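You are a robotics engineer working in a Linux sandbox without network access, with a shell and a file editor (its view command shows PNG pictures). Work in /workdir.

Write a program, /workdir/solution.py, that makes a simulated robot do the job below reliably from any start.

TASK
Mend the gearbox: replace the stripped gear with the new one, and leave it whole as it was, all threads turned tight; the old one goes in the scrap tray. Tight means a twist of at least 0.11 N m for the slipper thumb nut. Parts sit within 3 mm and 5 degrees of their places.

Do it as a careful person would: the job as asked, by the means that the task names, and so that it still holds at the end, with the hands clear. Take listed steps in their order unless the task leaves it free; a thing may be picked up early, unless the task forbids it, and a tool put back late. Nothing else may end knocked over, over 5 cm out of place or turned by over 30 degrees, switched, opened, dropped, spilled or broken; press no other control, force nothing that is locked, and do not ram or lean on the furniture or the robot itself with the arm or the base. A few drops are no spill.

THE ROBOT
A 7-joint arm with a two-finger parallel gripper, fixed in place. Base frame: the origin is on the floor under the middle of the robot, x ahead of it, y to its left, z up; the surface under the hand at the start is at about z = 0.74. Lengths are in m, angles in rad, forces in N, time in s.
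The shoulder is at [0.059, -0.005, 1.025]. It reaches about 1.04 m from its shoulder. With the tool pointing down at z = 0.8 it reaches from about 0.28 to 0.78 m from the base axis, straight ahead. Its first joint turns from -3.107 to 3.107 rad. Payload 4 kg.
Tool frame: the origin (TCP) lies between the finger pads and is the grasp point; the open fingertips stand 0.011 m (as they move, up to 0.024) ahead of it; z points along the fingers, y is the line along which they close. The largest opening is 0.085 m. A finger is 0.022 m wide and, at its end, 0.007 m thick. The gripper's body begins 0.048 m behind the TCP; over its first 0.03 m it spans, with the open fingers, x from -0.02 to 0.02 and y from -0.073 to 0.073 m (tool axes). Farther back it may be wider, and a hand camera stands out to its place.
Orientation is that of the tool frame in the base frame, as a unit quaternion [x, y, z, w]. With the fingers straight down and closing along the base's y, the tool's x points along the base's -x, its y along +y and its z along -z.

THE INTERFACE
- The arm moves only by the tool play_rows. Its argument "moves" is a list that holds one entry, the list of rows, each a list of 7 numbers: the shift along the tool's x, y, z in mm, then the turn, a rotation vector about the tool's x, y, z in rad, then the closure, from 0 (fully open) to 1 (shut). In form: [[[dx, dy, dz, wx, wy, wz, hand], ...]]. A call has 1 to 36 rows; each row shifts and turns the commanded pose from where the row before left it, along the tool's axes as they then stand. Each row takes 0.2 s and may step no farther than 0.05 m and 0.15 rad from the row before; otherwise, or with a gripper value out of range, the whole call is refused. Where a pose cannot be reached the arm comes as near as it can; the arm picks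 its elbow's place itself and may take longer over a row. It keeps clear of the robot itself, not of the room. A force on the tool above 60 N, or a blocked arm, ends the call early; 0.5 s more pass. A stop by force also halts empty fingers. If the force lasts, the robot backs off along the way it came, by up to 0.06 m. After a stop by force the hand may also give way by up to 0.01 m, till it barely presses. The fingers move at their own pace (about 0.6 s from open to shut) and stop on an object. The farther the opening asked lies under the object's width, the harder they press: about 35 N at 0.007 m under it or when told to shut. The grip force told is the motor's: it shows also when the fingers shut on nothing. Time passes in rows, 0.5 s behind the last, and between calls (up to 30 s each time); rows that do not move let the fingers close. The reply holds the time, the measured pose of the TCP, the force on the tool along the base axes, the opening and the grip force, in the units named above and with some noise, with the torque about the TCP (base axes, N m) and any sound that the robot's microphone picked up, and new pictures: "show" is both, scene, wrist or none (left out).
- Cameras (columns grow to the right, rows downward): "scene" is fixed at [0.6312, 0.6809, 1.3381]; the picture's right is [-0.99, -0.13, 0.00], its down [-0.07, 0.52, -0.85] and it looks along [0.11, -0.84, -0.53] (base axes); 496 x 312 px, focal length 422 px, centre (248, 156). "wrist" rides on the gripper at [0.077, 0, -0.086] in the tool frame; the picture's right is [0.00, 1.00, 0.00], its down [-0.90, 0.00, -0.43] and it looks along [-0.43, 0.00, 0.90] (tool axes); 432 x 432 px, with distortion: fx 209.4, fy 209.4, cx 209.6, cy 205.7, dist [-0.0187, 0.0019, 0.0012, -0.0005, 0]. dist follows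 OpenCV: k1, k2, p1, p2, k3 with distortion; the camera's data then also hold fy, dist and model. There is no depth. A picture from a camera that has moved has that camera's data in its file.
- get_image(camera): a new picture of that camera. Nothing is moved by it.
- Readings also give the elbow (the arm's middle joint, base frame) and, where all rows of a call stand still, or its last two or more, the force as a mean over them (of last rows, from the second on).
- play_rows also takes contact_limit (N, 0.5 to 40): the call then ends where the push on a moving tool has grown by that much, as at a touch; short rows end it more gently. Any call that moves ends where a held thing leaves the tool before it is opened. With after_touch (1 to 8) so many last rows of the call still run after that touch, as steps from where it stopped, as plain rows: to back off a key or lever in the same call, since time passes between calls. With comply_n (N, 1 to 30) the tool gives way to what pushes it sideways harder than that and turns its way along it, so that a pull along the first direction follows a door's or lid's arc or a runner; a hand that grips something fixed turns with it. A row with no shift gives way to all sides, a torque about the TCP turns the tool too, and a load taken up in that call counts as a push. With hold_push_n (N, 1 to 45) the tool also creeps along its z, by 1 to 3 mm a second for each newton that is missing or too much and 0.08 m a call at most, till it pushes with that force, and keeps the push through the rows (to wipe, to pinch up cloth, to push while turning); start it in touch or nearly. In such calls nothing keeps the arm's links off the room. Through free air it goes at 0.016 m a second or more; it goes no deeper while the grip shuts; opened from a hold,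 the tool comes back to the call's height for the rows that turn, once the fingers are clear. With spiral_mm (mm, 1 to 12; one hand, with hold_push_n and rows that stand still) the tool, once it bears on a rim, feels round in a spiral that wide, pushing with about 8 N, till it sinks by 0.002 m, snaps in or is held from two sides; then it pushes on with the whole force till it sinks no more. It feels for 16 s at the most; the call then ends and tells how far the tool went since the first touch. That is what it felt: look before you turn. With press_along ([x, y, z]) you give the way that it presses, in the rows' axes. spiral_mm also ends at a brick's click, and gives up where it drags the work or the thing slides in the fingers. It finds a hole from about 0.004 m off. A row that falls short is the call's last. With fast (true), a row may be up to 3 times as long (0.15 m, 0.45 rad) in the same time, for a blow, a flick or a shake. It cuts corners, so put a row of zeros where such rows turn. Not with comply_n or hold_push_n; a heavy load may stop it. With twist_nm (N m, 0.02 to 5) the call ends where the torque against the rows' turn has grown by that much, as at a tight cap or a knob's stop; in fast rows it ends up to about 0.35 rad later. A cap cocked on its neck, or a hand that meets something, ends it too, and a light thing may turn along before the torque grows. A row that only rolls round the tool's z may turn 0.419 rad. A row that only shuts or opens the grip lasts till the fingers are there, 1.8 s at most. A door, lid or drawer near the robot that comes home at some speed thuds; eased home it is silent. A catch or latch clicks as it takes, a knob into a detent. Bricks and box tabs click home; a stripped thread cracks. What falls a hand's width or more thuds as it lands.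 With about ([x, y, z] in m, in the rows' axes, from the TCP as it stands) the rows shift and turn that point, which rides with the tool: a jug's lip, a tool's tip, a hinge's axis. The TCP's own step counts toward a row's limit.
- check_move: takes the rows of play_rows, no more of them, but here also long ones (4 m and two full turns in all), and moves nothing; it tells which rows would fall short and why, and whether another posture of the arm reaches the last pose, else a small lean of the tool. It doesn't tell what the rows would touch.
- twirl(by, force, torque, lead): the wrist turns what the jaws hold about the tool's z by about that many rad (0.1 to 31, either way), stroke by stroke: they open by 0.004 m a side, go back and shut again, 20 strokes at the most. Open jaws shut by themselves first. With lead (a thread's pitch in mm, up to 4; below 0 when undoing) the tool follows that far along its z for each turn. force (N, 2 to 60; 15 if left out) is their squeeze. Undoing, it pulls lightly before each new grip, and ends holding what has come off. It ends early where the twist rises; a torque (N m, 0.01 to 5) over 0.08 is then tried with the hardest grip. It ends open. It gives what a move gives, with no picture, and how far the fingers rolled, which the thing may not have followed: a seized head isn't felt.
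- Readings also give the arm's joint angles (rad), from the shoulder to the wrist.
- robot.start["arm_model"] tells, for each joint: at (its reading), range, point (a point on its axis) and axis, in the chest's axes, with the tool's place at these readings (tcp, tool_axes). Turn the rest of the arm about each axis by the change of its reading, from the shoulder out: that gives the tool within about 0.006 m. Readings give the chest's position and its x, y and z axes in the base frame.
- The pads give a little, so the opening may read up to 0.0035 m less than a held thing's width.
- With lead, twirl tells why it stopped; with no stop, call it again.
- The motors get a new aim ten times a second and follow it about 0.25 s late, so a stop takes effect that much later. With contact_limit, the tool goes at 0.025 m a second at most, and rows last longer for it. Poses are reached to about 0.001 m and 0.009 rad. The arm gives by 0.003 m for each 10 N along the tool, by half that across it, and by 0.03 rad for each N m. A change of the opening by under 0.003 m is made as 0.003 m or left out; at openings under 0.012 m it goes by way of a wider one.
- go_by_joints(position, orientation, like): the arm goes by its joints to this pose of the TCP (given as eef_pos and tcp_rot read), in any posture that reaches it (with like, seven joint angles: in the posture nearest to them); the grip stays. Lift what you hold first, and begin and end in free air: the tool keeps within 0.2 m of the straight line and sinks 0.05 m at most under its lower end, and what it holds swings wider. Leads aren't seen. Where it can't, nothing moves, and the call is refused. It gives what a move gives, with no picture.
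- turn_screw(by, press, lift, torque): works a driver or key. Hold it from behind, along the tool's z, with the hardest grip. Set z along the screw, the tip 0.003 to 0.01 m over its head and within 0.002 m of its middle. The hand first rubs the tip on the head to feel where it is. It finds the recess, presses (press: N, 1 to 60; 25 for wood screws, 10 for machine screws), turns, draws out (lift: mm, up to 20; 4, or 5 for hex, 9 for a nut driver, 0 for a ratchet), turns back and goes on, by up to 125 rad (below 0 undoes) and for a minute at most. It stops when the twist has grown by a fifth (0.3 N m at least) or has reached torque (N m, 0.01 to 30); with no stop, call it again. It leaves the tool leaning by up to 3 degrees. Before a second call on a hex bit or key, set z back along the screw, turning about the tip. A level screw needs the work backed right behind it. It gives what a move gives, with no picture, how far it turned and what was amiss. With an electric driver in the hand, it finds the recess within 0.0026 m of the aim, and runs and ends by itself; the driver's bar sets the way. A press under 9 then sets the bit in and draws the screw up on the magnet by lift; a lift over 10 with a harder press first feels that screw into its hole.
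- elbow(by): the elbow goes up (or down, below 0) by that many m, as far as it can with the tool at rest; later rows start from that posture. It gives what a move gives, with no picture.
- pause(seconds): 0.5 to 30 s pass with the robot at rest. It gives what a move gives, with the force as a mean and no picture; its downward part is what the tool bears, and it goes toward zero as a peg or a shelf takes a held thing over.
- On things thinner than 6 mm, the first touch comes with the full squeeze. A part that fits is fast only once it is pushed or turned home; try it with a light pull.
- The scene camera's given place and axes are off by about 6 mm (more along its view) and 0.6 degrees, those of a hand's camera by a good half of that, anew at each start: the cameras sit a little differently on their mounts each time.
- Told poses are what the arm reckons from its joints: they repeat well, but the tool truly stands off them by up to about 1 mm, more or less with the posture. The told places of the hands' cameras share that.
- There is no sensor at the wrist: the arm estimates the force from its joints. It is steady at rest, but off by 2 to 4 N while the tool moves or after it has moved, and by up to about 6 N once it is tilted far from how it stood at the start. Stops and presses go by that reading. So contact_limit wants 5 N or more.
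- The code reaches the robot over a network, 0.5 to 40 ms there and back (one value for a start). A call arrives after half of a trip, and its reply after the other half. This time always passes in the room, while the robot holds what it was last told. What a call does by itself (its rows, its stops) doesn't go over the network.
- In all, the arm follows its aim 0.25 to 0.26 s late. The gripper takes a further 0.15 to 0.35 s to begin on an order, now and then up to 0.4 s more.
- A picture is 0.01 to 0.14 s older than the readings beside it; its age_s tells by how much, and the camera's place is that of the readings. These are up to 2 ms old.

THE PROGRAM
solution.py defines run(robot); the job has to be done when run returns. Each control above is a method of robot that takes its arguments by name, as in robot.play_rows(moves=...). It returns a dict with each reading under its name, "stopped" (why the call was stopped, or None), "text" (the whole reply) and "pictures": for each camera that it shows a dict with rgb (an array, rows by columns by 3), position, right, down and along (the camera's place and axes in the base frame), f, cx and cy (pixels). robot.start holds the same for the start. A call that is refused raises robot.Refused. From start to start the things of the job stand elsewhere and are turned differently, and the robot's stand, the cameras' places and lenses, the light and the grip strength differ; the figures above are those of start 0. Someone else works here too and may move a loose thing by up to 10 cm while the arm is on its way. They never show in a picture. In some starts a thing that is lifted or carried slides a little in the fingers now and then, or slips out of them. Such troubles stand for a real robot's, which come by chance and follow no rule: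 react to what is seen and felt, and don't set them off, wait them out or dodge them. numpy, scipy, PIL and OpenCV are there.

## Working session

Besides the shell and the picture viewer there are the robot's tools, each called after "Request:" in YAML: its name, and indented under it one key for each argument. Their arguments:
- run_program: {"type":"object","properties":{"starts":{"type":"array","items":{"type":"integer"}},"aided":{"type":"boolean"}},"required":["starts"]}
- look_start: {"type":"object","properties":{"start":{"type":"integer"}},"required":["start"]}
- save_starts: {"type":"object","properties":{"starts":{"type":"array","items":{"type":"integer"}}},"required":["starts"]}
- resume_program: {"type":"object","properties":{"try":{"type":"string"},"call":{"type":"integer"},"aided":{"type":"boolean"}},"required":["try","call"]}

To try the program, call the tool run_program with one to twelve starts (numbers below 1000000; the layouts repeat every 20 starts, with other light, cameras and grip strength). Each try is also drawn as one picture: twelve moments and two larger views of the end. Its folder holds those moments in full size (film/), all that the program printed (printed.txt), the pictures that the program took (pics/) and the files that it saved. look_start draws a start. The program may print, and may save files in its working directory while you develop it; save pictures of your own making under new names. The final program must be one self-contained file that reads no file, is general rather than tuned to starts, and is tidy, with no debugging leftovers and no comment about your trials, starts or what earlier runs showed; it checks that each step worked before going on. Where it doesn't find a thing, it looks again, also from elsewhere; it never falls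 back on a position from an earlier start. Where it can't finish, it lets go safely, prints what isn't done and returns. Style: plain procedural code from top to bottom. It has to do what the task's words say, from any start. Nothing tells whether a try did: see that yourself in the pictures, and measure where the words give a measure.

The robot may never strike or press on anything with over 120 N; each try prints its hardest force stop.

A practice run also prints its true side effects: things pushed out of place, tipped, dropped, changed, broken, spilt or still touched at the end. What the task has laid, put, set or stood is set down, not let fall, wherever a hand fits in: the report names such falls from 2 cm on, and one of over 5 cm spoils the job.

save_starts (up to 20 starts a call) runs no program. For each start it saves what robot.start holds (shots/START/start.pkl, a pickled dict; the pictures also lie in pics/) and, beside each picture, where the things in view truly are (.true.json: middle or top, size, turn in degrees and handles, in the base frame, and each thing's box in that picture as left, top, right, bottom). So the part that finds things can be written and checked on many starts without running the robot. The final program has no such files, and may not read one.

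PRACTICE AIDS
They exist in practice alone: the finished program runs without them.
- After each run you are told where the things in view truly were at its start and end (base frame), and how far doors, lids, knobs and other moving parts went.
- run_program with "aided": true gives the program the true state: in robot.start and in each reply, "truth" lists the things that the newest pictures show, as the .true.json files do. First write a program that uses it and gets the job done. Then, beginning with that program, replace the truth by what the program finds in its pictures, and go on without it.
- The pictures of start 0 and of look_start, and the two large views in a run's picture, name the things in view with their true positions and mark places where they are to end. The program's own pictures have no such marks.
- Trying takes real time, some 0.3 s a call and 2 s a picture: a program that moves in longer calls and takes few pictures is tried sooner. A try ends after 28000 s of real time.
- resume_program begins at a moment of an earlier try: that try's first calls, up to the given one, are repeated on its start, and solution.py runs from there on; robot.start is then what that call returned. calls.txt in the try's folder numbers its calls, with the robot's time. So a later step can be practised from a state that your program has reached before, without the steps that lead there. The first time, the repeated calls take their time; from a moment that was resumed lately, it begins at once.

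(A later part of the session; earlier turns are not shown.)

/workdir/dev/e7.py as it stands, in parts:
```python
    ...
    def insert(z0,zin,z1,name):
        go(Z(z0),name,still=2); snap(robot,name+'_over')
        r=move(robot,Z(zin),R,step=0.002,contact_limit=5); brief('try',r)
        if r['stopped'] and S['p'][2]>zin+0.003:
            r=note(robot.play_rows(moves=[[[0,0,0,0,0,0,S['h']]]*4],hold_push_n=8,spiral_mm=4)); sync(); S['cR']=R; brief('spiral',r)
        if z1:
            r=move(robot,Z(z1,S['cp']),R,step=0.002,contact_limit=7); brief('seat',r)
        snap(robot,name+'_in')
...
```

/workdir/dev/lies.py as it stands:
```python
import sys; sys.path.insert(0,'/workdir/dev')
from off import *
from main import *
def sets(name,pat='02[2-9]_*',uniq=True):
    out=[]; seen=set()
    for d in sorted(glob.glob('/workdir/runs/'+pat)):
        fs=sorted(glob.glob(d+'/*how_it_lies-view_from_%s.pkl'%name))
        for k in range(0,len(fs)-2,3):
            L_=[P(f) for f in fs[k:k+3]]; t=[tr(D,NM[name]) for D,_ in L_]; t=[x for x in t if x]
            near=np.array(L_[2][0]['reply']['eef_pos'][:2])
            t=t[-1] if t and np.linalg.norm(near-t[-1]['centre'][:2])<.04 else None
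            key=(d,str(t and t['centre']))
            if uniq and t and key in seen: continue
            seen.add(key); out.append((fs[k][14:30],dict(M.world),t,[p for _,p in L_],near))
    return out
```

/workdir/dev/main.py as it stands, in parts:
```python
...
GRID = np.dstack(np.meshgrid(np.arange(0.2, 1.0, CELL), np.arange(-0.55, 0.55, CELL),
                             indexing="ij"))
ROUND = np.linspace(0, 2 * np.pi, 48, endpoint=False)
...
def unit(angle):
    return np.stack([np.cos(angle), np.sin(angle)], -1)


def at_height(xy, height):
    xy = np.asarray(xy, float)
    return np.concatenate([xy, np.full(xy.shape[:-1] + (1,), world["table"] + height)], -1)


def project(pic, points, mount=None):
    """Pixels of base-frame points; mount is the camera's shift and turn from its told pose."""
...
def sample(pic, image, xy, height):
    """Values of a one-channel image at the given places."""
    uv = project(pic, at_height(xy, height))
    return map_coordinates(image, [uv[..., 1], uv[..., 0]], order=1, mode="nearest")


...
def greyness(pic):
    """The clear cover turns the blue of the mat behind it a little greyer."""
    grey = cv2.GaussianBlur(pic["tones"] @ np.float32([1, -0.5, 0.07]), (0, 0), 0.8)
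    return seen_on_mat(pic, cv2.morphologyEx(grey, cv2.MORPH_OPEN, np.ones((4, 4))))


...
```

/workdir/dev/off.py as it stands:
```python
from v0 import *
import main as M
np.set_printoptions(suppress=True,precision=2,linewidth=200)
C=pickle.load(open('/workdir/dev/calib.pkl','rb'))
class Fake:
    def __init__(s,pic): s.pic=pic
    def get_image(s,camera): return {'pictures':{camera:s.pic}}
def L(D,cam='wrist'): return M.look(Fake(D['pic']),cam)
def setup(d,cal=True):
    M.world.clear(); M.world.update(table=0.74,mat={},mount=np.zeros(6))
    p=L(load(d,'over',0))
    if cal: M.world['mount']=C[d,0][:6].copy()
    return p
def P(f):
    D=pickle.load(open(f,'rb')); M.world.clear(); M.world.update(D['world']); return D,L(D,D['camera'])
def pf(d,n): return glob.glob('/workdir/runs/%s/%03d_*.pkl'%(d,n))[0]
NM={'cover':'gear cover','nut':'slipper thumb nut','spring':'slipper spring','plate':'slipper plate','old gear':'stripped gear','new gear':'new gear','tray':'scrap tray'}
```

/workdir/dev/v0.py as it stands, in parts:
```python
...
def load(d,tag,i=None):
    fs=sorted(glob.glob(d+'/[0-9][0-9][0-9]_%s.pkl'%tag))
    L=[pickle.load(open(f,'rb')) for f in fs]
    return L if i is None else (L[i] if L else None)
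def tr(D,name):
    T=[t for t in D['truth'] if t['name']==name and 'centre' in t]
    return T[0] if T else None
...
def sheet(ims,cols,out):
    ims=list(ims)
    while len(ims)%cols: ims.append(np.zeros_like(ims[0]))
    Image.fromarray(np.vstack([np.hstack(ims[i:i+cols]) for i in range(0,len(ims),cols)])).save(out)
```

Request:
run_program:
  starts: [120,121,123,124,125,127,128,129,130,131,133,134]
  aided: true

```text
start 120: the program ran to its end; ended at 916 s after 337 calls; force stops 0; side effects: none; picture: runs/026_start120/film.png
truly, at the start (base frame, m): new gear middle [0.725, 0.155, 0.761], turned -90.0 degrees; slipper plate middle [0.74, 0.0, 0.823], turned -90.0 degrees; slipper thumb nut middle [0.74, 0.0, 0.847], turned -90.0 degrees; gear cover middle [0.74, -0.008, 0.828], turned -90.0 degrees; stripped gear middle [0.74, 0.0, 0.815], turned -90.0 degrees; scrap tray top [0.73, -0.185, 0.744], turned -90.0 degrees
truly, at the end (base frame, m): new gear middle [0.74, 0.0, 0.815], turned -90.0 degrees; slipper plate middle [0.74, 0.0, 0.823], turned -126.0 degrees; slipper thumb nut middle [0.74, 0.0, 0.847], turned 98.0 degrees; gear cover middle [0.74, -0.008, 0.828], turned -89.0 degrees; stripped gear middle [0.73, -0.185, 0.747], turned -90.0 degrees; scrap tray top [0.73, -0.185, 0.744], turned -90.0 degrees; scrap tray middle [0.73, -0.185, 0.754], turned -90.0 degrees
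plate: it isn't in the fingers
spring: it isn't in the fingers
The gearbox is mended.

start 121: the program ran to its end; ended at 871 s after 315 calls; force stops 0; side effects: none; picture: runs/026_start121/film.png
truly, at the start (base frame, m): new gear middle [0.625, 0.055, 0.761], turned -90.0 degrees; slipper plate middle [0.64, -0.1, 0.823], turned -90.0 degrees; slipper thumb nut middle [0.64, -0.1, 0.847], turned -90.0 degrees; gear cover middle [0.64, -0.108, 0.828], turned -90.0 degrees; stripped gear middle [0.64, -0.1, 0.815], turned -90.0 degrees; scrap tray top [0.63, -0.285, 0.744], turned -90.0 degrees
truly, at the end (base frame, m): new gear middle [0.64, -0.1, 0.815], turned -90.0 degrees; slipper plate middle [0.64, -0.101, 0.823], turned -89.0 degrees; slipper spring middle [0.64, -0.101, 0.835], turned -90.0 degrees; slipper thumb nut middle [0.64, -0.1, 0.847], turned 97.0 degrees; gear cover middle [0.64, -0.108, 0.828], turned -90.0 degrees; stripped gear middle [0.63, -0.285, 0.747], turned -90.0 degrees; scrap tray top [0.63, -0.285, 0.744], turned -90.0 degrees; scrap tray middle [0.63, -0.285, 0.754], turned -90.0 degrees
The gearbox is mended.

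start 123: the program ran to its end; ended at 857 s after 296 calls; force stops 0; side effects: none; picture: runs/026_start123/film.png
truly, at the start (base frame, m): new gear middle [0.725, 0.105, 0.761], turned -90.0 degrees; slipper plate middle [0.74, -0.05, 0.823], turned -90.0 degrees; slipper thumb nut middle [0.74, -0.05, 0.847], turned -90.0 degrees; gear cover middle [0.74, -0.058, 0.828], turned -90.0 degrees; stripped gear middle [0.74, -0.05, 0.815], turned -90.0 degrees; scrap tray top [0.73, -0.235, 0.744], turned -90.0 degrees
truly, at the end (base frame, m): new gear middle [0.74, -0.05, 0.815], turned -91.0 degrees; slipper plate middle [0.74, -0.05, 0.823], turned -90.0 degrees; slipper thumb nut middle [0.74, -0.05, 0.847], turned 98.0 degrees; gear cover middle [0.74, -0.058, 0.828], turned -89.0 degrees; stripped gear middle [0.73, -0.236, 0.747], turned -90.0 degrees; scrap tray top [0.73, -0.235, 0.744], turned -90.0 degrees; scrap tray middle [0.73, -0.235, 0.754], turned -90.0 degrees
The gearbox is mended.

start 124: the program ran to its end; ended at 848 s after 300 calls; force stops 0; side effects: none; picture: runs/026_start124/film.png
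truly, at the start (base frame, m): new gear middle [0.725, 0.155, 0.761], turned -90.0 degrees; slipper plate middle [0.74, 0.0, 0.823], turned -90.0 degrees; slipper thumb nut middle [0.74, 0.0, 0.847], turned -90.0 degrees; gear cover middle [0.74, -0.008, 0.828], turned -90.0 degrees; stripped gear middle [0.74, 0.0, 0.815], turned -90.0 degrees; scrap tray top [0.73, -0.185, 0.744], turned -90.0 degrees
truly, at the end (base frame, m): new gear middle [0.74, 0.0, 0.815], turned -89.0 degrees; slipper plate middle [0.74, 0.0, 0.823], turned -92.0 degrees; slipper thumb nut middle [0.74, 0.0, 0.847], turned 98.0 degrees; gear cover middle [0.74, -0.008, 0.828], turned -89.0 degrees; stripped gear middle [0.731, -0.185, 0.747], turned -90.0 degrees; scrap tray top [0.73, -0.185, 0.744], turned -90.0 degrees; scrap tray middle [0.73, -0.185, 0.754], turned -90.0 degrees
plate: the fingers didn't get hold of it
The gearbox is mended.

start 125: the program ran to its end; ended at 842 s after 299 calls; force stops 0; side effects: none; picture: runs/026_start125/film.png
truly, at the start (base frame, m): new gear middle [0.625, 0.105, 0.761], turned -90.0 degrees; slipper plate middle [0.64, -0.05, 0.823], turned -90.0 degrees; slipper spring middle [0.64, -0.05, 0.835], turned -90.0 degrees; slipper thumb nut middle [0.64, -0.05, 0.847], turned -90.0 degrees; gear cover middle [0.64, -0.058, 0.828], turned -90.0 degrees; stripped gear middle [0.64, -0.05, 0.815], turned -90.0 degrees; scrap tray top [0.63, -0.235, 0.744], turned -90.0 degrees; scrap tray middle [0.63, -0.235, 0.754], turned -90.0 degrees
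truly, at the end (base frame, m): new gear middle [0.64, -0.05, 0.815], turned -90.0 degrees; slipper plate middle [0.64, -0.05, 0.823], turned -91.0 degrees; slipper spring middle [0.64, -0.05, 0.835], turned -90.0 degrees; slipper thumb nut middle [0.64, -0.05, 0.847], turned 97.0 degrees; gear cover middle [0.64, -0.058, 0.828], turned -91.0 degrees; stripped gear middle [0.632, -0.236, 0.747], turned -90.0 degrees; scrap tray top [0.63, -0.235, 0.744], turned -90.0 degrees; scrap tray middle [0.63, -0.235, 0.754], turned -90.0 degrees
The gearbox is mended.

start 127: the program ran to its end; ended at 875 s after 316 calls; force stops 0; side effects: none; picture: runs/026_start127/film.png
truly, at the start (base frame, m): new gear middle [0.675, 0.155, 0.761], turned -90.0 degrees; slipper plate middle [0.69, 0.0, 0.823], turned -90.0 degrees; slipper thumb nut middle [0.69, 0.0, 0.847], turned -90.0 degrees; gear cover middle [0.69, -0.008, 0.828], turned -90.0 degrees; stripped gear middle [0.69, 0.0, 0.815], turned -90.0 degrees; scrap tray top [0.68, -0.185, 0.744], turned -90.0 degrees
truly, at the end (base frame, m): new gear middle [0.69, 0.0, 0.815], turned -90.0 degrees; slipper plate middle [0.69, 0.0, 0.823], turned -90.0 degrees; slipper spring middle [0.69, -0.001, 0.835], turned -90.0 degrees; slipper thumb nut middle [0.69, 0.0, 0.847], turned 126.0 degrees; gear cover middle [0.69, -0.008, 0.828], turned -90.0 degrees; stripped gear middle [0.681, -0.184, 0.747], turned -90.0 degrees; scrap tray top [0.68, -0.185, 0.744], turned -90.0 degrees; scrap tray middle [0.68, -0.185, 0.754], turned -90.0 degrees; leaflet middle [0.866, 0.111, 0.873], turned -86.0 degrees
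nut: the fingers didn't get hold of it
The gearbox is mended.

start 128: the program ran to its end; ended at 905 s after 321 calls; force stops 0; side effects: none; picture: runs/026_start128/film.png
truly, at the start (base frame, m): new gear middle [0.725, 0.205, 0.761], turned -90.0 degrees; slipper plate middle [0.74, 0.05, 0.823], turned -90.0 degrees; slipper thumb nut middle [0.74, 0.05, 0.847], turned -90.0 degrees; gear cover middle [0.74, 0.042, 0.828], turned -90.0 degrees; stripped gear middle [0.74, 0.05, 0.815], turned -90.0 degrees; scrap tray top [0.635, 0.083, 0.744], turned -84.0 degrees; scrap tray middle [0.635, 0.083, 0.754], turned -84.0 degrees
truly, at the end (base frame, m): new gear middle [0.74, 0.05, 0.815], turned -90.0 degrees; slipper plate middle [0.74, 0.05, 0.823], turned -90.0 degrees; slipper thumb nut middle [0.74, 0.05, 0.847], turned 99.0 degrees; gear cover middle [0.74, 0.042, 0.828], turned -90.0 degrees; stripped gear middle [0.637, 0.083, 0.747], turned -90.0 degrees; scrap tray top [0.635, 0.083, 0.744], turned -84.0 degrees; scrap tray middle [0.635, 0.083, 0.754], turned -84.0 degrees
The gearbox is mended.

start 129: the program ran to its end; ended at 843 s after 294 calls; force stops 0; side effects: none; picture: runs/026_start129/film.png
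truly, at the start (base frame, m): new gear middle [0.725, 0.105, 0.761], turned -90.0 degrees; slipper plate middle [0.74, -0.05, 0.823], turned -90.0 degrees; slipper thumb nut middle [0.74, -0.05, 0.847], turned -90.0 degrees; gear cover middle [0.74, -0.058, 0.828], turned -90.0 degrees; stripped gear middle [0.74, -0.05, 0.815], turned -90.0 degrees; scrap tray top [0.73, -0.235, 0.744], turned -90.0 degrees
truly, at the end (base frame, m): new gear middle [0.74, -0.05, 0.815], turned -90.0 degrees; slipper plate middle [0.74, -0.05, 0.823], turned -91.0 degrees; slipper thumb nut middle [0.74, -0.05, 0.847], turned 83.0 degrees; gear cover middle [0.74, -0.058, 0.828], turned -90.0 degrees; stripped gear middle [0.732, -0.235, 0.747], turned -79.0 degrees; scrap tray top [0.73, -0.235, 0.744], turned -90.0 degrees; scrap tray middle [0.73, -0.235, 0.754], turned -90.0 degrees
The gearbox is mended.

start 130: the program ran to its end; ended at 923 s after 331 calls; force stops 0; side effects: none; picture: runs/026_start130/film.png
truly, at the start (base frame, m): new gear middle [0.575, 0.155, 0.761], turned -90.0 degrees; slipper plate middle [0.59, 0.0, 0.823], turned -90.0 degrees; slipper thumb nut middle [0.59, 0.0, 0.847], turned -90.0 degrees; gear cover middle [0.59, -0.008, 0.828], turned -90.0 degrees; stripped gear middle [0.59, 0.0, 0.815], turned -90.0 degrees; scrap tray top [0.58, -0.185, 0.744], turned -90.0 degrees
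truly, at the end (base frame, m): new gear middle [0.59, 0.0, 0.815], turned -90.0 degrees; slipper plate middle [0.59, 0.0, 0.823], turned -90.0 degrees; slipper spring middle [0.589, 0.001, 0.835], turned -90.0 degrees; slipper thumb nut middle [0.59, 0.0, 0.847], turned 130.0 degrees; gear cover middle [0.59, -0.008, 0.828], turned -89.0 degrees; stripped gear middle [0.581, -0.185, 0.747], turned -90.0 degrees; scrap tray top [0.58, -0.185, 0.744], turned -90.0 degrees; scrap tray middle [0.58, -0.185, 0.754], turned -90.0 degrees; leaflet middle [0.797, -0.091, 0.873], turned -75.0 degrees
The gearbox is mended.

start 131: the program ran to its end; ended at 821 s after 292 calls; force stops 0; side effects: none; picture: runs/026_start131/film.png
truly, at the start (base frame, m): new gear middle [0.575, 0.055, 0.761], turned -90.0 degrees; slipper plate middle [0.59, -0.1, 0.823], turned -90.0 degrees; slipper thumb nut middle [0.59, -0.1, 0.847], turned -90.0 degrees; gear cover middle [0.59, -0.108, 0.828], turned -90.0 degrees; stripped gear middle [0.59, -0.1, 0.815], turned -90.0 degrees; scrap tray top [0.58, -0.285, 0.744], turned -90.0 degrees; scrap tray middle [0.58, -0.285, 0.754], turned -90.0 degrees
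truly, at the end (base frame, m): new gear middle [0.59, -0.1, 0.815], turned -77.0 degrees; slipper plate middle [0.59, -0.1, 0.823], turned -96.0 degrees; slipper spring middle [0.59, -0.101, 0.835], turned -90.0 degrees; slipper thumb nut middle [0.59, -0.1, 0.847], turned 95.0 degrees; gear cover middle [0.59, -0.108, 0.828], turned -90.0 degrees; stripped gear middle [0.58, -0.285, 0.747], turned -90.0 degrees; scrap tray middle [0.58, -0.285, 0.754], turned -90.0 degrees; leaflet middle [0.841, -0.131, 0.873], turned -109.0 degrees
The gearbox is mended.

start 133: the program ran to its end; ended at 843 s after 292 calls; force stops 0; side effects: none; picture: runs/026_start133/film.png
truly, at the start (base frame, m): new gear middle [0.575, 0.205, 0.761], turned -90.0 degrees; slipper plate middle [0.59, 0.05, 0.823], turned -90.0 degrees; slipper thumb nut middle [0.59, 0.05, 0.847], turned -90.0 degrees; gear cover middle [0.59, 0.042, 0.828], turned -90.0 degrees; stripped gear middle [0.59, 0.05, 0.815], turned -90.0 degrees; scrap tray top [0.58, -0.135, 0.744], turned -90.0 degrees; scrap tray middle [0.58, -0.135, 0.754], turned -90.0 degrees; leaflet middle [0.789, -0.069, 0.873], turned -97.0 degrees
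truly, at the end (base frame, m): new gear middle [0.59, 0.05, 0.815], turned -90.0 degrees; slipper plate middle [0.59, 0.05, 0.823], turned -90.0 degrees; slipper spring middle [0.589, 0.048, 0.835], turned -90.0 degrees; slipper thumb nut middle [0.59, 0.05, 0.847], turned 98.0 degrees; gear cover middle [0.59, 0.042, 0.828], turned -91.0 degrees; stripped gear middle [0.58, -0.135, 0.747], turned -90.0 degrees; scrap tray top [0.58, -0.135, 0.744], turned -90.0 degrees; scrap tray middle [0.58, -0.135, 0.754], turned -90.0 degrees; leaflet middle [0.789, -0.069, 0.873], turned -97.0 degrees
The gearbox is mended.

start 134: the program ran to its end; ended at 892 s after 318 calls; force stops 0; side effects: none; picture: runs/026_start134/film.png
truly, at the start (base frame, m): new gear middle [0.675, 0.205, 0.761], turned -90.0 degrees; slipper plate middle [0.69, 0.05, 0.823], turned -90.0 degrees; slipper thumb nut middle [0.69, 0.05, 0.847], turned -90.0 degrees; gear cover middle [0.69, 0.042, 0.828], turned -90.0 degrees; stripped gear middle [0.69, 0.05, 0.815], turned -90.0 degrees; scrap tray top [0.776, 0.179, 0.744], turned 100.0 degrees
truly, at the end (base frame, m): new gear middle [0.69, 0.05, 0.815], turned -143.0 degrees; slipper plate middle [0.69, 0.05, 0.823], turned -90.0 degrees; slipper spring middle [0.689, 0.049, 0.835], turned -90.0 degrees; slipper thumb nut middle [0.69, 0.05, 0.847], turned 98.0 degrees; gear cover middle [0.69, 0.042, 0.828], turned -92.0 degrees; stripped gear middle [0.778, 0.18, 0.747], turned -90.0 degrees; scrap tray top [0.776, 0.179, 0.744], turned 100.0 degrees; scrap tray middle [0.776, 0.179, 0.754], turned 100.0 degrees
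cover: the fingers didn't get hold of it
The gearbox is mended.
```

```bash
cd /workdir; for d in runs/026_*; do echo $d $(grep -c "go_by_joints" $d/log.txt) $(grep -c "resting_pose" $d/log.txt) $(grep -c "spiral" $d/log.txt) $(grep -c "candidates" $d/log.txt); done; grep -h "!!" runs/026_*/log.txt | cut -c1-200; grep -n "go_by_joints" runs/026_start121/log.txt | cut -c1-150; grep -h "touch_down" runs/026_*/log.txt | grep -v play_rows | awk '{print $2}' | sort -n | awk '{a[NR]=$1} END{print a[1],a[2],a[3],a[int(NR/2)],a[NR-5],a[NR-4],a[NR-3],a[NR-2],a[NR-1],a[NR]}'
```

```text
runs/026_start120 11 0 0 8
runs/026_start121 10 1 1 7
runs/026_start123 9 1 1 4
runs/026_start124 10 0 0 4
runs/026_start125 10 1 1 4
runs/026_start127 11 0 2 6
runs/026_start128 9 2 1 7
runs/026_start129 9 1 0 4
runs/026_start130 10 2 1 7
runs/026_start131 9 0 0 6
runs/026_start133 9 1 0 4
runs/026_start134 10 1 1 4
   !! #104 check_hold it isn't in the fingers [0.5714, -0.087, 0.7894] 0.0 32.8 stopped in row 8: the held thing left the tool; the commanded pose is now the measured one []
   !! #240 check_hold it isn't in the fingers [0.6781, 0.0639, 0.8892] 0.0071 0.1 stopped in row 4: the held thing left the tool; the commanded pose is now the measured one ['heard: thud']
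   !! #182 grip the fingers didn't get hold of it [0.5659, 0.1346, 0.7689] 0.044 0.1 None []
   !! #242 grip the fingers didn't get hold of it [0.5918, -0.0926, 0.7662] 0.0329 0.2 None []
   !! #287 grip the fingers didn't get hold of it [0.5817, 0.0402, 0.766] 0.0625 0.0 None []
1:#1 go_by_joints survey>find_gearbox>go_by_joints  t 6.1 p [0.4999, 0.0, 1.0997] F [-0.7, 1.2, -0.3] Tz 0.08 o 0.0853 g 0.0 
41:#52 go_by_joints take_off>undo_nut>reach_for_nut>travel>regain_pose>go_by_joints  t 145.8 p [0.6393, -0.099, 0.8904] F [0.0, 1.1, 0.9] Tz 0.01 o 0.
46:#58 go_by_joints take_off>undo_nut>reach_for_nut>travel>regain_pose>go_by_joints  t 221.5 p [0.6395, -0.098, 0.8906] F [0.9, 1.1, 0.0] Tz -0.02 o 0
51:#64 go_by_joints take_off>move>regain_pose>go_by_joints  t 294.9 p [0.6409, -0.0998, 0.8908] F [0.8, 1.2, -1.2] Tz -0.06 o 0.0192 g 40.1 
147:#190 go_by_joints put_on>on_gearbox>travel>regain_pose>go_by_joints  t 482.4 p [0.6408, -0.101, 0.8903] F [1.3, 1.7, 0.3] Tz 0.0 o 0.0445 g 0.1 
190:#248 go_by_joints put_on>tighten_nut>reach_for_nut>travel>regain_pose>go_by_joints  t 630.3 p [0.6401, -0.0998, 0.8908] F [-1.9, 0.8, 0.2] Tz -0.0
195:#254 go_by_joints put_on>tighten_nut>reach_for_nut>travel>regain_pose>go_by_joints  t 696.6 p [0.6397, -0.0989, 0.8899] F [-0.1, 1.6, -0.2] Tz -0.
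200:#260 go_by_joints put_on>tighten_nut>reach_for_nut>travel>regain_pose>go_by_joints  t 773.7 p [0.6399, -0.0997, 0.8906] F [0.9, 1.1, 1.2] Tz -0.02
206:#267 go_by_joints put_on>on_gearbox>travel>regain_pose>go_by_joints  t 793.4 p [0.6399, -0.0992, 0.8899] F [-0.4, 1.0, 0.8] Tz -0.1 o 0.0335 g 0.0
233:#309 go_by_joints put_on>on_gearbox>travel>regain_pose>go_by_joints  t 864.8 p [0.6407, -0.099, 0.8725] F [0.1, 2.0, -1.2] Tz -0.13 o 0.0616 g 0.0
-2.6 -1.8 -1.7 -0.1 26.9 26.9 30.0 30.5 30.9 31.5
```

```bash
cd /workdir; grep -h "resting_pose" runs/026_*/log.txt | cut -c1-160; grep -h -B3 -A4 "touch_down [23][0-9]\." runs/026_start12[137]/log.txt | cut -c1-230 | head -50
```

```text
    resting_pose cover {'xy': [540.7, 177.7], 'foot': 0.0, 'tilt': 114.6, 'heading': 187.5, 'fit': 116.7}
    resting_pose cover {'xy': [577.5, 40.7], 'foot': 0.0, 'tilt': 0.0, 'heading': 277.5, 'fit': 319.7}
    resting_pose cover {'xy': [518.0, -106.5], 'foot': 0.0, 'tilt': 0.0, 'heading': 270.0, 'fit': 548.2}
    resting_pose cover {'xy': [591.2, 224.1], 'foot': 0.0, 'tilt': 114.6, 'heading': 345.0, 'fit': 154.6}
    resting_pose cover {'xy': [591.7, -52.5], 'foot': 0.0, 'tilt': 0.0, 'heading': 270.0, 'fit': 538.0}
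    resting_pose cover {'xy': [609.7, -14.3], 'foot': 0.0, 'tilt': 0.0, 'heading': 270.0, 'fit': 531.8}
    resting_pose cover {'xy': [384.2, 164.8], 'foot': 0.0, 'tilt': 114.6, 'heading': 75.0, 'fit': 120.9}
    resting_pose cover {'xy': [459.7, -35.7], 'foot': 0.0, 'tilt': 0.0, 'heading': 270.0, 'fit': 534.2}
    resting_pose cover {'xy': [455.9, 27.7], 'foot': 0.0, 'tilt': 0.0, 'heading': 270.0, 'fit': 530.7}
    resting_pose cover {'xy': [581.5, 39.3], 'foot': 0.0, 'tilt': 114.6, 'heading': 277.5, 'fit': 286.1}
   ahead 0.86 turn -180.0
#185 play_rows put_on>touch_down>move {'contact_limit': 6} t 473.0 p [0.6384, -0.1021, 0.878] F [0.2, 0.8, 0.7] Tz -0.04 o 0.0161 g 39.8 ['touch']
#186 play_rows put_on>touch_down>move {'contact_limit': 6} t 474.2 p [0.6385, -0.1021, 0.8779] F [0.0, 0.8, 0.3] Tz -0.08 o 0.0161 g 39.3 ['touch']
    touch_down 31.5
#187 play_rows put_on>bear_down {'hold_push_n': 8, 'spiral_mm': 4} t 478.4 p [0.6397, -0.1006, 0.8458] F [-0.1, 1.8, 1.4] Tz 0.03 o 0.0161 g 40.0 ['the tool went since the first touch: [0.001, 0.0013, -0.032]', 'stopped in row 5: 
#188 play_rows put_on>release>set_opening  t 479.7 p [0.6397, -0.1006, 0.8458] F [0.1, 1.8, 1.1] Tz 0.03 o 0.0445 g 0.0 
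#190 go_by_joints put_on>on_gearbox>travel>regain_pose>go_by_joints  t 482.4 p [0.6408, -0.101, 0.8903] F [1.3, 1.7, 0.3] Tz 0.0 o 0.0445 g 0.1 
#192 play_rows put_on>on_gearbox>set_opening  t 484.4 p [0.6397, -0.0993, 0.8901] F [0.7, 1.1, 0.0] Tz -0.02 o 0.0504 g 0.0 
--
   ahead -0.79 turn 180.0
#284 play_rows put_on>touch_down>move {'contact_limit': 6} t 833.9 p [0.739, -0.048, 0.8897] F [0.3, 0.9, 1.0] Tz 0.09 o 0.0269 g 33.2 ['touch']
#285 play_rows put_on>touch_down>move {'contact_limit': 6} t 835.3 p [0.7389, -0.048, 0.8897] F [0.0, 0.8, 0.9] Tz 0.03 o 0.0269 g 33.0 ['touch']
    touch_down 26.9
#286 play_rows put_on>bear_down {'hold_push_n': 8, 'spiral_mm': 4} t 841.8 p [0.7392, -0.0517, 0.8625] F [-0.7, 1.0, 1.2] Tz -0.06 o 0.0269 g 32.5 ['the tool went since the first touch: [0.0, -0.0033, -0.0271]', 'stopped in row 5:
#287 play_rows put_on>bear_down {'hold_push_n': 29} t 845.3 p [0.7396, -0.0512, 0.8546] F [-10.2, 1.3, 26.4] Tz 0.0 o 0.0273 g 32.7 ['heard: snap']
#288 play_rows put_on>release>set_opening  t 847.3 p [0.7395, -0.0512, 0.8545] F [-0.5, 1.1, 0.0] Tz -0.03 o 0.0619 g 0.0 
#290 go_by_joints put_on>on_gearbox>travel>regain_pose>go_by_joints  t 849.6 p [0.7395, -0.0512, 0.8699] F [1.5, 1.5, 0.9] Tz -0.24 o 0.0619 g 0.2 
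--
#164 play_rows put_on>touch_down>move {'contact_limit': 6} t 451.5 p [0.6907, 0.0007, 0.8693] F [1.7, 0.9, -0.9] Tz 0.03 o 0.0432 g 45.0 ['touch']
#165 play_rows put_on>touch_down>move {'contact_limit': 6} t 453.8 p [0.6905, 0.0007, 0.8589] F [1.0, 2.1, -0.7] Tz 0.23 o 0.0432 g 44.6 ['touch']
#166 play_rows put_on>touch_down>move {'contact_limit': 6} t 454.9 p [0.6905, 0.0007, 0.8588] F [1.3, 2.0, -0.7] Tz 0.19 o 0.0432 g 44.7 ['touch']
    touch_down 25.4
#167 play_rows put_on>bear_down {'hold_push_n': 8, 'spiral_mm': 4} t 458.5 p [0.6899, 0.0006, 0.8336] F [2.3, 1.1, 0.6] Tz 0.16 o 0.0432 g 44.5 ['the tool went since the first touch: [-0.0008, 0.0003, -0.0253]', 'stopped in row 5:
#168 play_rows put_on>release>set_opening  t 459.6 p [0.69, 0.0007, 0.8336] F [2.3, 1.1, 0.3] Tz 0.15 o 0.0559 g 0.1 
#170 go_by_joints put_on>on_gearbox>travel>regain_pose>go_by_joints  t 462.9 p [0.6902, 0.0013, 0.89] F [1.2, 0.6, -0.4] Tz -0.06 o 0.0559 g 0.1 
#172 play_rows put_on>on_gearbox>set_opening  t 464.8 p [0.6902, -0.0003, 0.8899] F [0.8, 0.6, -0.3] Tz -0.06 o 0.0559 g 0.0 
--
   ahead -0.38 turn -180.0
#190 play_rows put_on>touch_down>move {'contact_limit': 6} t 492.5 p [0.6908, 0.0005, 0.8771] F [1.2, 1.6, -0.2] Tz -0.14 o 0.0161 g 44.7 ['touch']
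#191 play_rows put_on>touch_down>move {'contact_limit': 6} t 493.8 p [0.6907, 0.0005, 0.8767] F [0.8, 1.5, -0.7] Tz -0.12 o 0.0161 g 45.2 ['touch']
    touch_down 30.0
#192 play_rows put_on>bear_down {'hold_push_n': 8, 'spiral_mm': 4} t 503.3 p [0.6895, -0.0001, 0.847] F [3.1, 1.3, -0.3] Tz 0.1 o 0.0161 g 45.3 ['the tool went since the first touch: [-0.0012, -0.0005, 0.0001]', 'stopped in row 5:
#193 play_rows put_on>release>set_opening  t 504.4 p [0.6894, -0.0001, 0.8469] F [2.3, 0.8, -1.0] Tz 0.1 o 0.0444 g 0.1 
#195 go_by_joints put_on>on_gearbox>travel>regain_pose>go_by_joints  t 507.0 p [0.6894, 0.0, 0.8903] F [1.9, 0.7, -0.4] Tz 0.0 o 0.0444 g 0.0 
#197 play_rows put_on>on_gearbox>set_opening  t 509.2 p [0.6902, -0.0006, 0.8901] F [1.6, 1.1, -0.3] Tz 0.13 o 0.0504 g 0.0 
```

```bash
cd /workdir; for s in 134 123 121 128 130; do echo == $s; sed -n '/== cover put_on/,$p' runs/026_start$s/log.txt | grep -v "play_rows\|go_by\|lower\|roomiest" | cut -c1-170 | head -34; grep "^#.*'cover \[" runs/026_start$s/log.txt | sed "s/.*\('cover [^']*'\).*/\1/" | tr '\n' ' '; echo; done
```

```text
== 134
== cover put_on
#260 pic 040 wrist on_gearbox_cover 
    on_gearbox False
#264 pic 041 wrist inspect_cover-view_from_cover 
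#268 pic 042 wrist how_it_lies-view_from_cover 
#272 pic 043 wrist how_it_lies-view_from_cover 
#276 pic 044 wrist how_it_lies-view_from_cover 
    resting_pose cover {'xy': [581.5, 39.3], 'foot': 0.0, 'tilt': 114.6, 'heading': 277.5, 'fit': 286.1}
    inspect cover {'xy': [581.5, 39.3], 'foot': 0.0, 'tilt': 114.6, 'heading': 277.5, 'fit': 286.1}
#280 pic 045 wrist free_lane-room_on_mat_cover 
   lane (array([0.56, 0.04]), np.float64(1.5707963267948966))
   !! #287 grip the fingers didn't get hold of it [0.5817, 0.0402, 0.766] 0.0625 0.0 None []
#292 pic 046 wrist on_gearbox_cover ['cover [0.578, 0.091, 0.767] -96.0 0']
    on_gearbox False
#296 pic 047 wrist inspect_cover-view_from_cover 
#300 pic 048 wrist inspect_cover-view_from_cover 
    inspect cover {'xy': [580.5, 97.5], 'foot': 0.0, 'tilt': 0.0, 'heading': 264.5}
   ahead -0.33 turn 180.0
    touch_down -0.4
#315 pic 049 wrist put_on-on_gearbox_cover ['cover [0.69, 0.042, 0.828] -92.0 0']
    on_gearbox True
'cover [0.69, 0.042, 0.828] -90.0 0' 'cover [0.69, 0.043, 0.889] -86.0 0' 'cover [0.56, 0.009, 0.767] -86.0 0' 'cover [0.579, 0.065, 0.767] -85.0 0' 'cover [0.578, 0.091, 0.767] -96.0 0' 'cover [0.69, 0.042, 0.828] -92.0 0' 
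== 123
== cover put_on
#256 pic 040 wrist on_gearbox_cover 
    on_gearbox False
#260 pic 041 wrist inspect_cover-view_from_cover ['cover [0.579, 0.033, 0.767] -88.0 0']
#264 pic 042 wrist how_it_lies-view_from_cover 
#268 pic 043 wrist how_it_lies-view_from_cover 
#272 pic 044 wrist how_it_lies-view_from_cover 
    resting_pose cover {'xy': [577.5, 40.7], 'foot': 0.0, 'tilt': 0.0, 'heading': 277.5, 'fit': 319.7}
#276 pic 045 wrist inspect_cover-view_from_cover 
    inspect cover {'xy': [578.6, 39.3], 'foot': 0.0, 'tilt': 0.0, 'heading': 271.5}
   ahead -0.79 turn 180.0
    touch_down 26.9
#293 pic 046 wrist put_on-on_gearbox_cover ['cover [0.74, -0.058, 0.828] -89.0 0']
    on_gearbox True
'cover [0.74, -0.058, 0.828] -90.0 0' 'cover [0.74, -0.058, 0.889] -90.0 0' 'cover [0.615, -0.009, 0.767] -90.0 0' 'cover [0.579, 0.033, 0.767] -88.0 0' 'cover [0.74, -0.058, 0.828] -89.0 0' 
== 121
== cover put_on
#273 pic 044 wrist on_gearbox_cover 
    on_gearbox False
#277 pic 045 wrist inspect_cover-view_from_cover 
#281 pic 046 wrist how_it_lies-view_from_cover 
#285 pic 047 wrist how_it_lies-view_from_cover 
#289 pic 048 wrist how_it_lies-view_from_cover 
    resting_pose cover {'xy': [540.7, 177.7], 'foot': 0.0, 'tilt': 114.6, 'heading': 187.5, 'fit': 116.7}
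    inspect cover None
#293 pic 049 wrist locate-candidates_cover 
#297 pic 050 wrist inspect_cover-view_from_cover 
    inspect cover {'xy': [516.6, -154.3], 'foot': 0.0, 'tilt': 0.0, 'heading': 270.0}
   ahead 0.30 turn 180.0
    touch_down -0.2
#312 pic 051 wrist put_on-on_gearbox_cover ['cover [0.64, -0.108, 0.828] -90.0 0']
    on_gearbox True
'cover [0.64, -0.108, 0.828] -90.0 0' 'cover [0.64, -0.108, 0.889] -90.0 0' 'cover [0.516, -0.162, 0.767] -90.0 0' 'cover [0.64, -0.108, 0.828] -90.0 0' 
== 128
== cover put_on
#261 pic 042 wrist on_gearbox_cover 
    on_gearbox False
#265 pic 043 wrist inspect_cover-view_from_cover 
#269 pic 044 wrist how_it_lies-view_from_cover 
#273 pic 045 wrist how_it_lies-view_from_cover 
#277 pic 046 wrist how_it_lies-view_from_cover 
    resting_pose cover {'xy': [591.2, 224.1], 'foot': 0.0, 'tilt': 114.6, 'heading': 345.0, 'fit': 154.6}
    inspect cover None
#281 pic 047 wrist locate-candidates_cover 
#285 pic 048 wrist inspect_cover-view_from_cover 
#289 pic 049 wrist how_it_lies-view_from_cover 
#293 pic 050 wrist how_it_lies-view_from_cover 
#297 pic 051 wrist how_it_lies-view_from_cover 
    resting_pose cover {'xy': [591.7, -52.5], 'foot': 0.0, 'tilt': 0.0, 'heading': 270.0, 'fit': 538.0}
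#301 pic 052 wrist inspect_cover-view_from_cover 
    inspect cover {'xy': [592.9, -52.7], 'foot': 0.0, 'tilt': 0.0, 'heading': 270.0}
   ahead -0.65 turn 180.0
    touch_down 26.8
#318 pic 053 wrist put_on-on_gearbox_cover ['cover [0.74, 0.042, 0.828] -90.0 0']
    on_gearbox True
'cover [0.74, 0.042, 0.828] -90.0 0' 'cover [0.741, 0.042, 0.89] -90.0 0' 'cover [0.593, -0.06, 0.767] -90.0 0' 'cover [0.74, 0.042, 0.828] -90.0 0' 
== 130
== cover put_on
#271 pic 043 wrist on_gearbox_cover 
    on_gearbox False
#275 pic 044 wrist inspect_cover-view_from_cover 
#279 pic 045 wrist how_it_lies-view_from_cover 
#283 pic 046 wrist how_it_lies-view_from_cover 
#287 pic 047 wrist how_it_lies-view_from_cover 
    resting_pose cover {'xy': [384.2, 164.8], 'foot': 0.0, 'tilt': 114.6, 'heading': 75.0, 'fit': 120.9}
    inspect cover None
#291 pic 048 wrist locate-candidates_cover 
#295 pic 049 wrist inspect_cover-view_from_cover 
#299 pic 050 wrist how_it_lies-view_from_cover 
#303 pic 051 wrist how_it_lies-view_from_cover 
#307 pic 052 wrist how_it_lies-view_from_cover 
    resting_pose cover {'xy': [459.7, -35.7], 'foot': 0.0, 'tilt': 0.0, 'heading': 270.0, 'fit': 534.2}
#311 pic 053 wrist inspect_cover-view_from_cover 
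    inspect cover {'xy': [460.2, -35.9], 'foot': 0.0, 'tilt': 0.0, 'heading': 269.4}
   ahead -0.81 turn 180.0
    touch_down 26.9
#328 pic 054 wrist put_on-on_gearbox_cover ['cover [0.59, -0.008, 0.828] -89.0 0']
    on_gearbox True
'cover [0.59, -0.008, 0.828] -90.0 0' 'cover [0.59, -0.008, 0.889] -90.0 0' 'cover [0.46, -0.043, 0.767] -90.0 0' 'cover [0.59, -0.008, 0.828] -89.0 0' 
```

```bash
cd /workdir/dev; cat > t32.py <<'E'
from lies import *
ims=[];ims2=[]
for d,ns in (('026_start134',(41,42,43,44)),('026_start123',(41,42,43,44))):
    for n in ns:
        D,p=P(pf(d,n)); ims.append(D['pic']['rgb']); g=greyness(p); g=g-np.nanmedian(g)
        im=np.dstack([np.clip(np.nan_to_num(g)*1500+60,0,255)]*3).astype(np.uint8); im[np.isnan(g)]=(0,0,160); ims2.append(im)
sheet(ims[:4]+ims2[:4]+ims[4:]+ims2[4:],4,'/workdir/m1.png')
E
python3 t32.py; grep -n "'cover \[0.579" ../runs/026_start134/log.txt ../runs/026_start123/log.txt | cut -c1-250
```

```text
../runs/026_start134/log.txt:167:#214 pic 036 wrist put_on-on_gearbox_spring ['spring [0.689, 0.049, 0.835] -90.0 0', 'cover [0.579, 0.065, 0.767] -85.0 0']
../runs/026_start123/log.txt:206:#260 pic 041 wrist inspect_cover-view_from_cover ['cover [0.579, 0.033, 0.767] -88.0 0']
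```

View /workdir/m1.png

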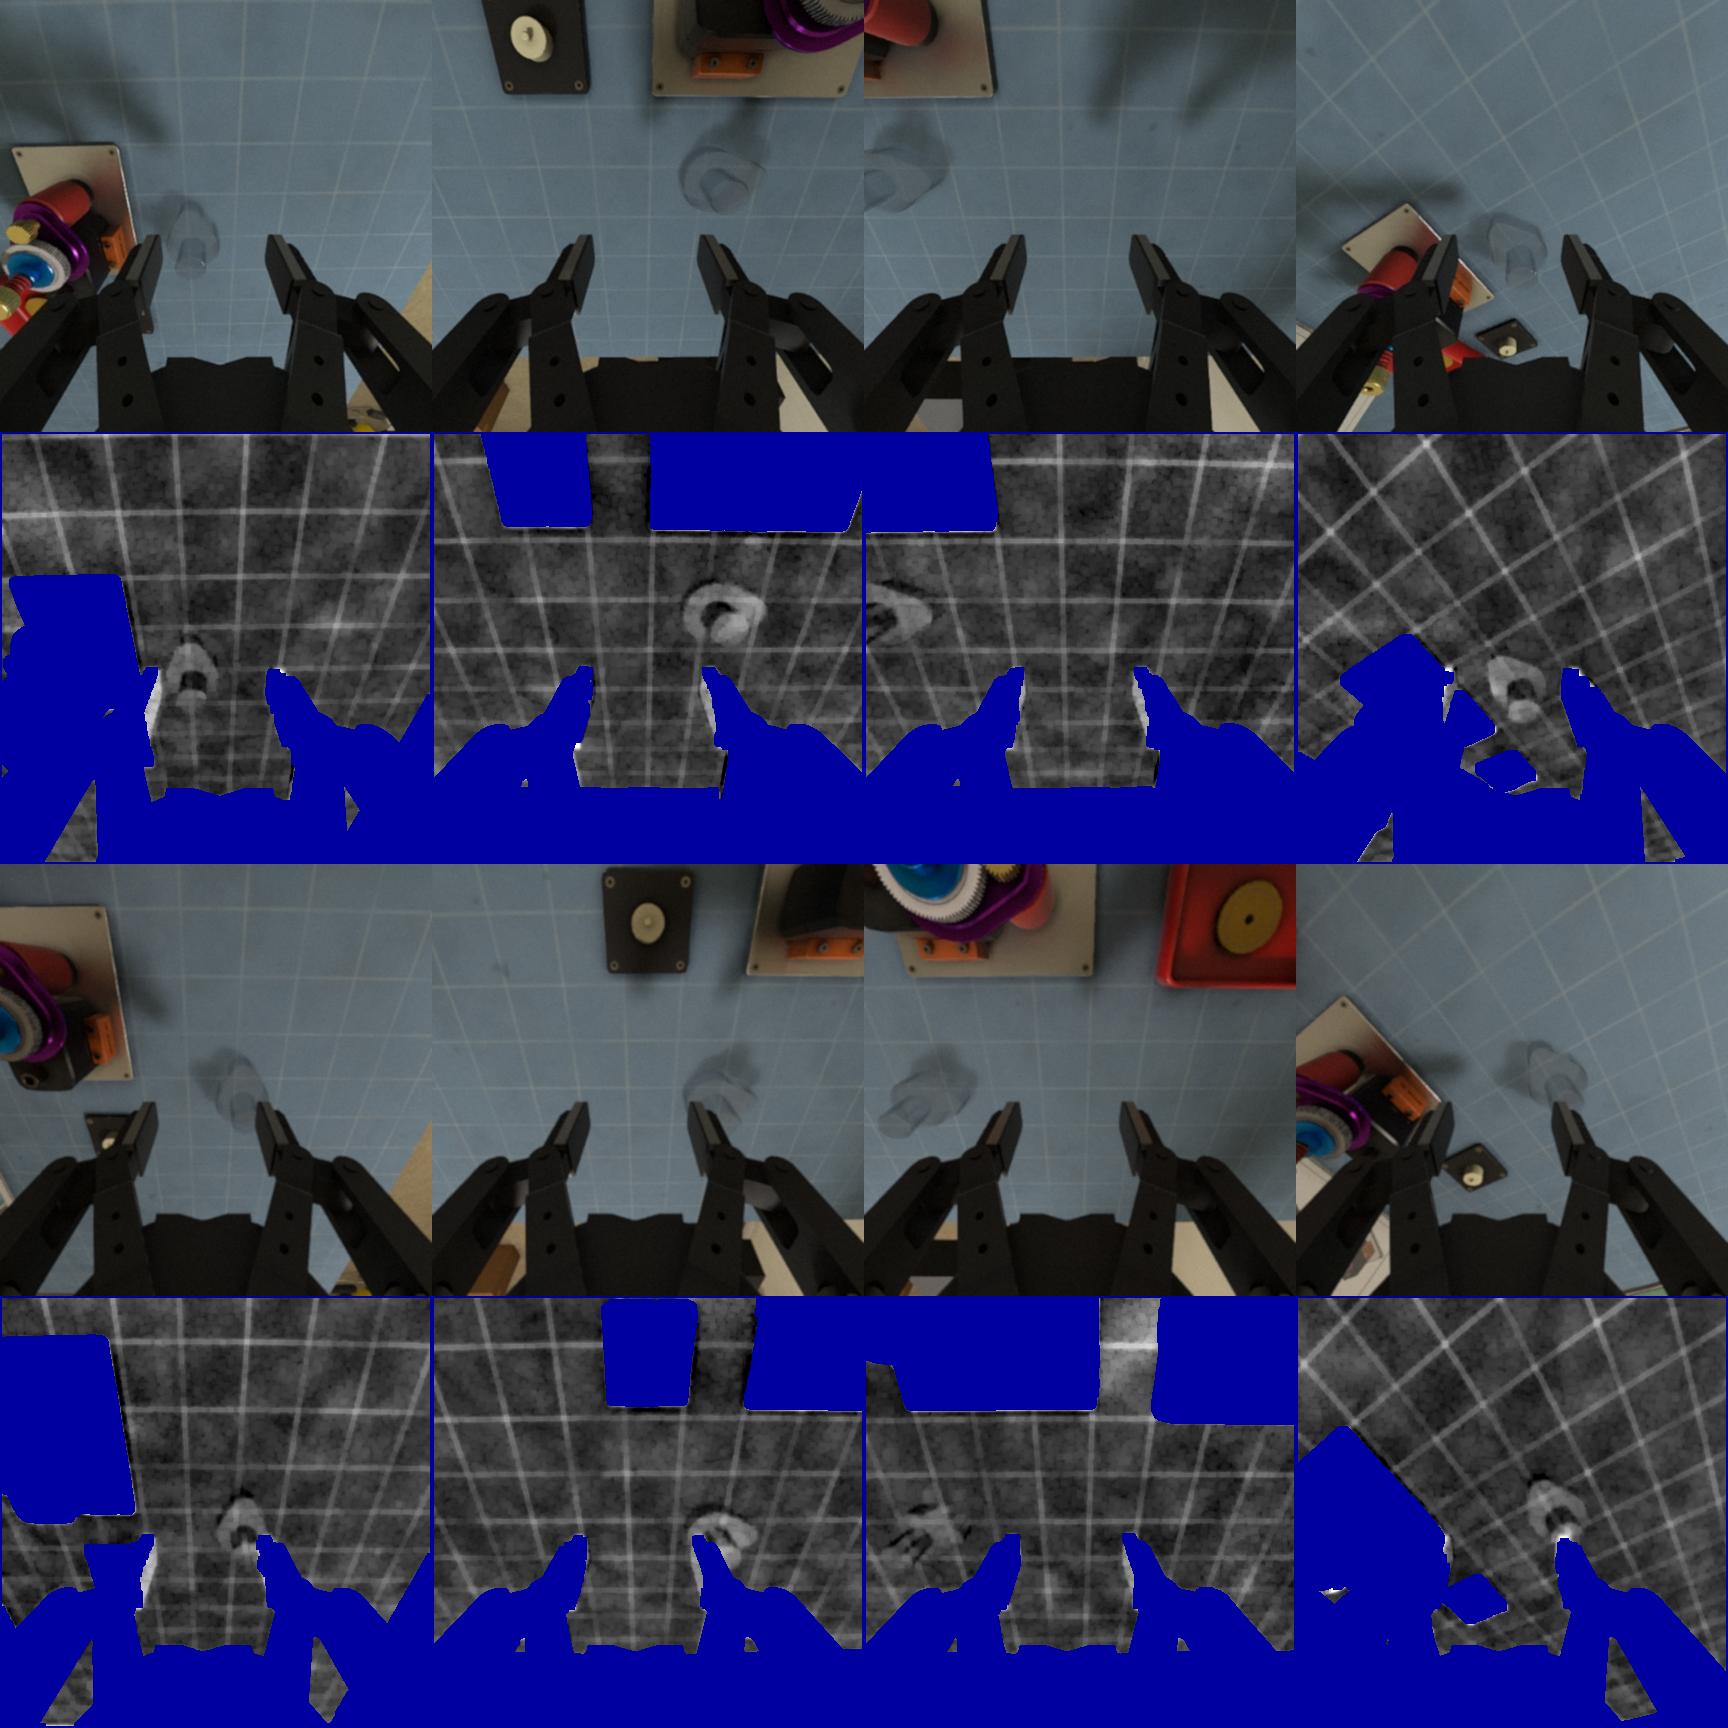

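```bash
cd /workdir/dev; cat > t33.py <<'E'
import sys; sys.path.insert(0,'/workdir/dev')
from off import *
from main import *
from multiprocessing import Pool
cv2.setNumThreads(1)
def ev(d):
    out=[]; c=None
    for f in sorted(glob.glob(d+'/*.pkl')):
        D=pickle.load(open(f,'rb')); t=tr(D,'gear cover') if D['truth'] else None
        if t: c=np.array(t['centre'])
        if D['camera']!='wrist' or not ('view_from' in f or 'candidates' in f): continue
        D,pic=P(f)
        grey = greyness(pic)
        places = GRID[::4, ::4].reshape(-1, 2)
        places = places[np.linalg.norm(places - pic["position"][:2], axis=1) < 0.25]
        inside, outside = (sample(pic, grey, places[:, None] + radius * unit(ROUND[::2]), 0.015) for radius in (0.02, 0.045))
        fit = np.nan_to_num(np.tanh((inside - outside) / 0.025)).mean(1)
        dd=np.linalg.norm(places-c[:2],axis=1)
        k=np.argmax(np.where(dd>.06,fit,-1))
        out.append((f,fit[dd<.03].max() if (dd<.03).any() else -1,fit[k],places[k],c))
    return out
if __name__=='__main__':
    with Pool(2) as p: R=sum(p.map(ev,sorted(glob.glob('/workdir/runs/026_*'))),[])
    ims=[]
    for f,a,b,xy,c in sorted(R,key=lambda r:-r[2])[:12]:
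        print(f[14:],round(a,2),round(b,2),xy*1e3,c)
        D,p=P(f); g=greyness(p); g=g-np.nanmedian(g); im=np.dstack([np.clip(np.nan_to_num(g)*1500+60,0,255)]*3).astype(np.uint8); im[np.isnan(g)]=D['pic']['rgb'][np.isnan(g)]
        cv2.polylines(im,[np.int32(project(p,at_height(xy+.02*unit(ROUND),.015)))],True,(255,255,0)); ims.append(im)
    sheet(ims[:8],4,'/workdir/m1.png'); print(len(R))
E
python3 t33.py
```

```text
026_start128/034_inspect-view_from_plate.pkl 0.0 0.71 [632. 194.] [ 0.59 -0.06  0.77]
026_start121/029_inspect-view_from_newgear.pkl 0.0 0.63 [560. 182.] [ 0.52 -0.16  0.77]
026_start130/041_inspect-view_from_nut.pkl 0.0 0.63 [410. 182.] [ 0.46 -0.04  0.77]
026_start121/028_inspect-view_from_newgear.pkl 0.0 0.61 [560. 188.] [ 0.52 -0.16  0.77]
026_start123/028_inspect-view_from_newgear.pkl 0.0 0.61 [842. 152.] [ 0.61 -0.01  0.77]
026_start123/029_inspect-view_from_newgear.pkl 0.0 0.61 [842. 152.] [ 0.61 -0.01  0.77]
026_start133/028_inspect-view_from_newgear.pkl 0.0 0.61 [506. 332.] [0.46 0.02 0.77]
026_start128/027_inspect-view_from_newgear.pkl -1 0.6 [854. 254.] [ 0.59 -0.06  0.77]
026_start133/032_inspect-view_from_plate.pkl 0.0 0.58 [350. 236.] [0.46 0.02 0.77]
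026_start124/034_inspect-view_from_plate.pkl 0.0 0.58 [644. 146.] [0.61 0.03 0.77]
026_start130/028_inspect-view_from_newgear.pkl 0.0 0.58 [656. 194.] [ 0.46 -0.04  0.77]
026_start121/032_inspect-view_from_plate.pkl 0.0 0.58 [548.  14.] [ 0.52 -0.16  0.77]
197
```

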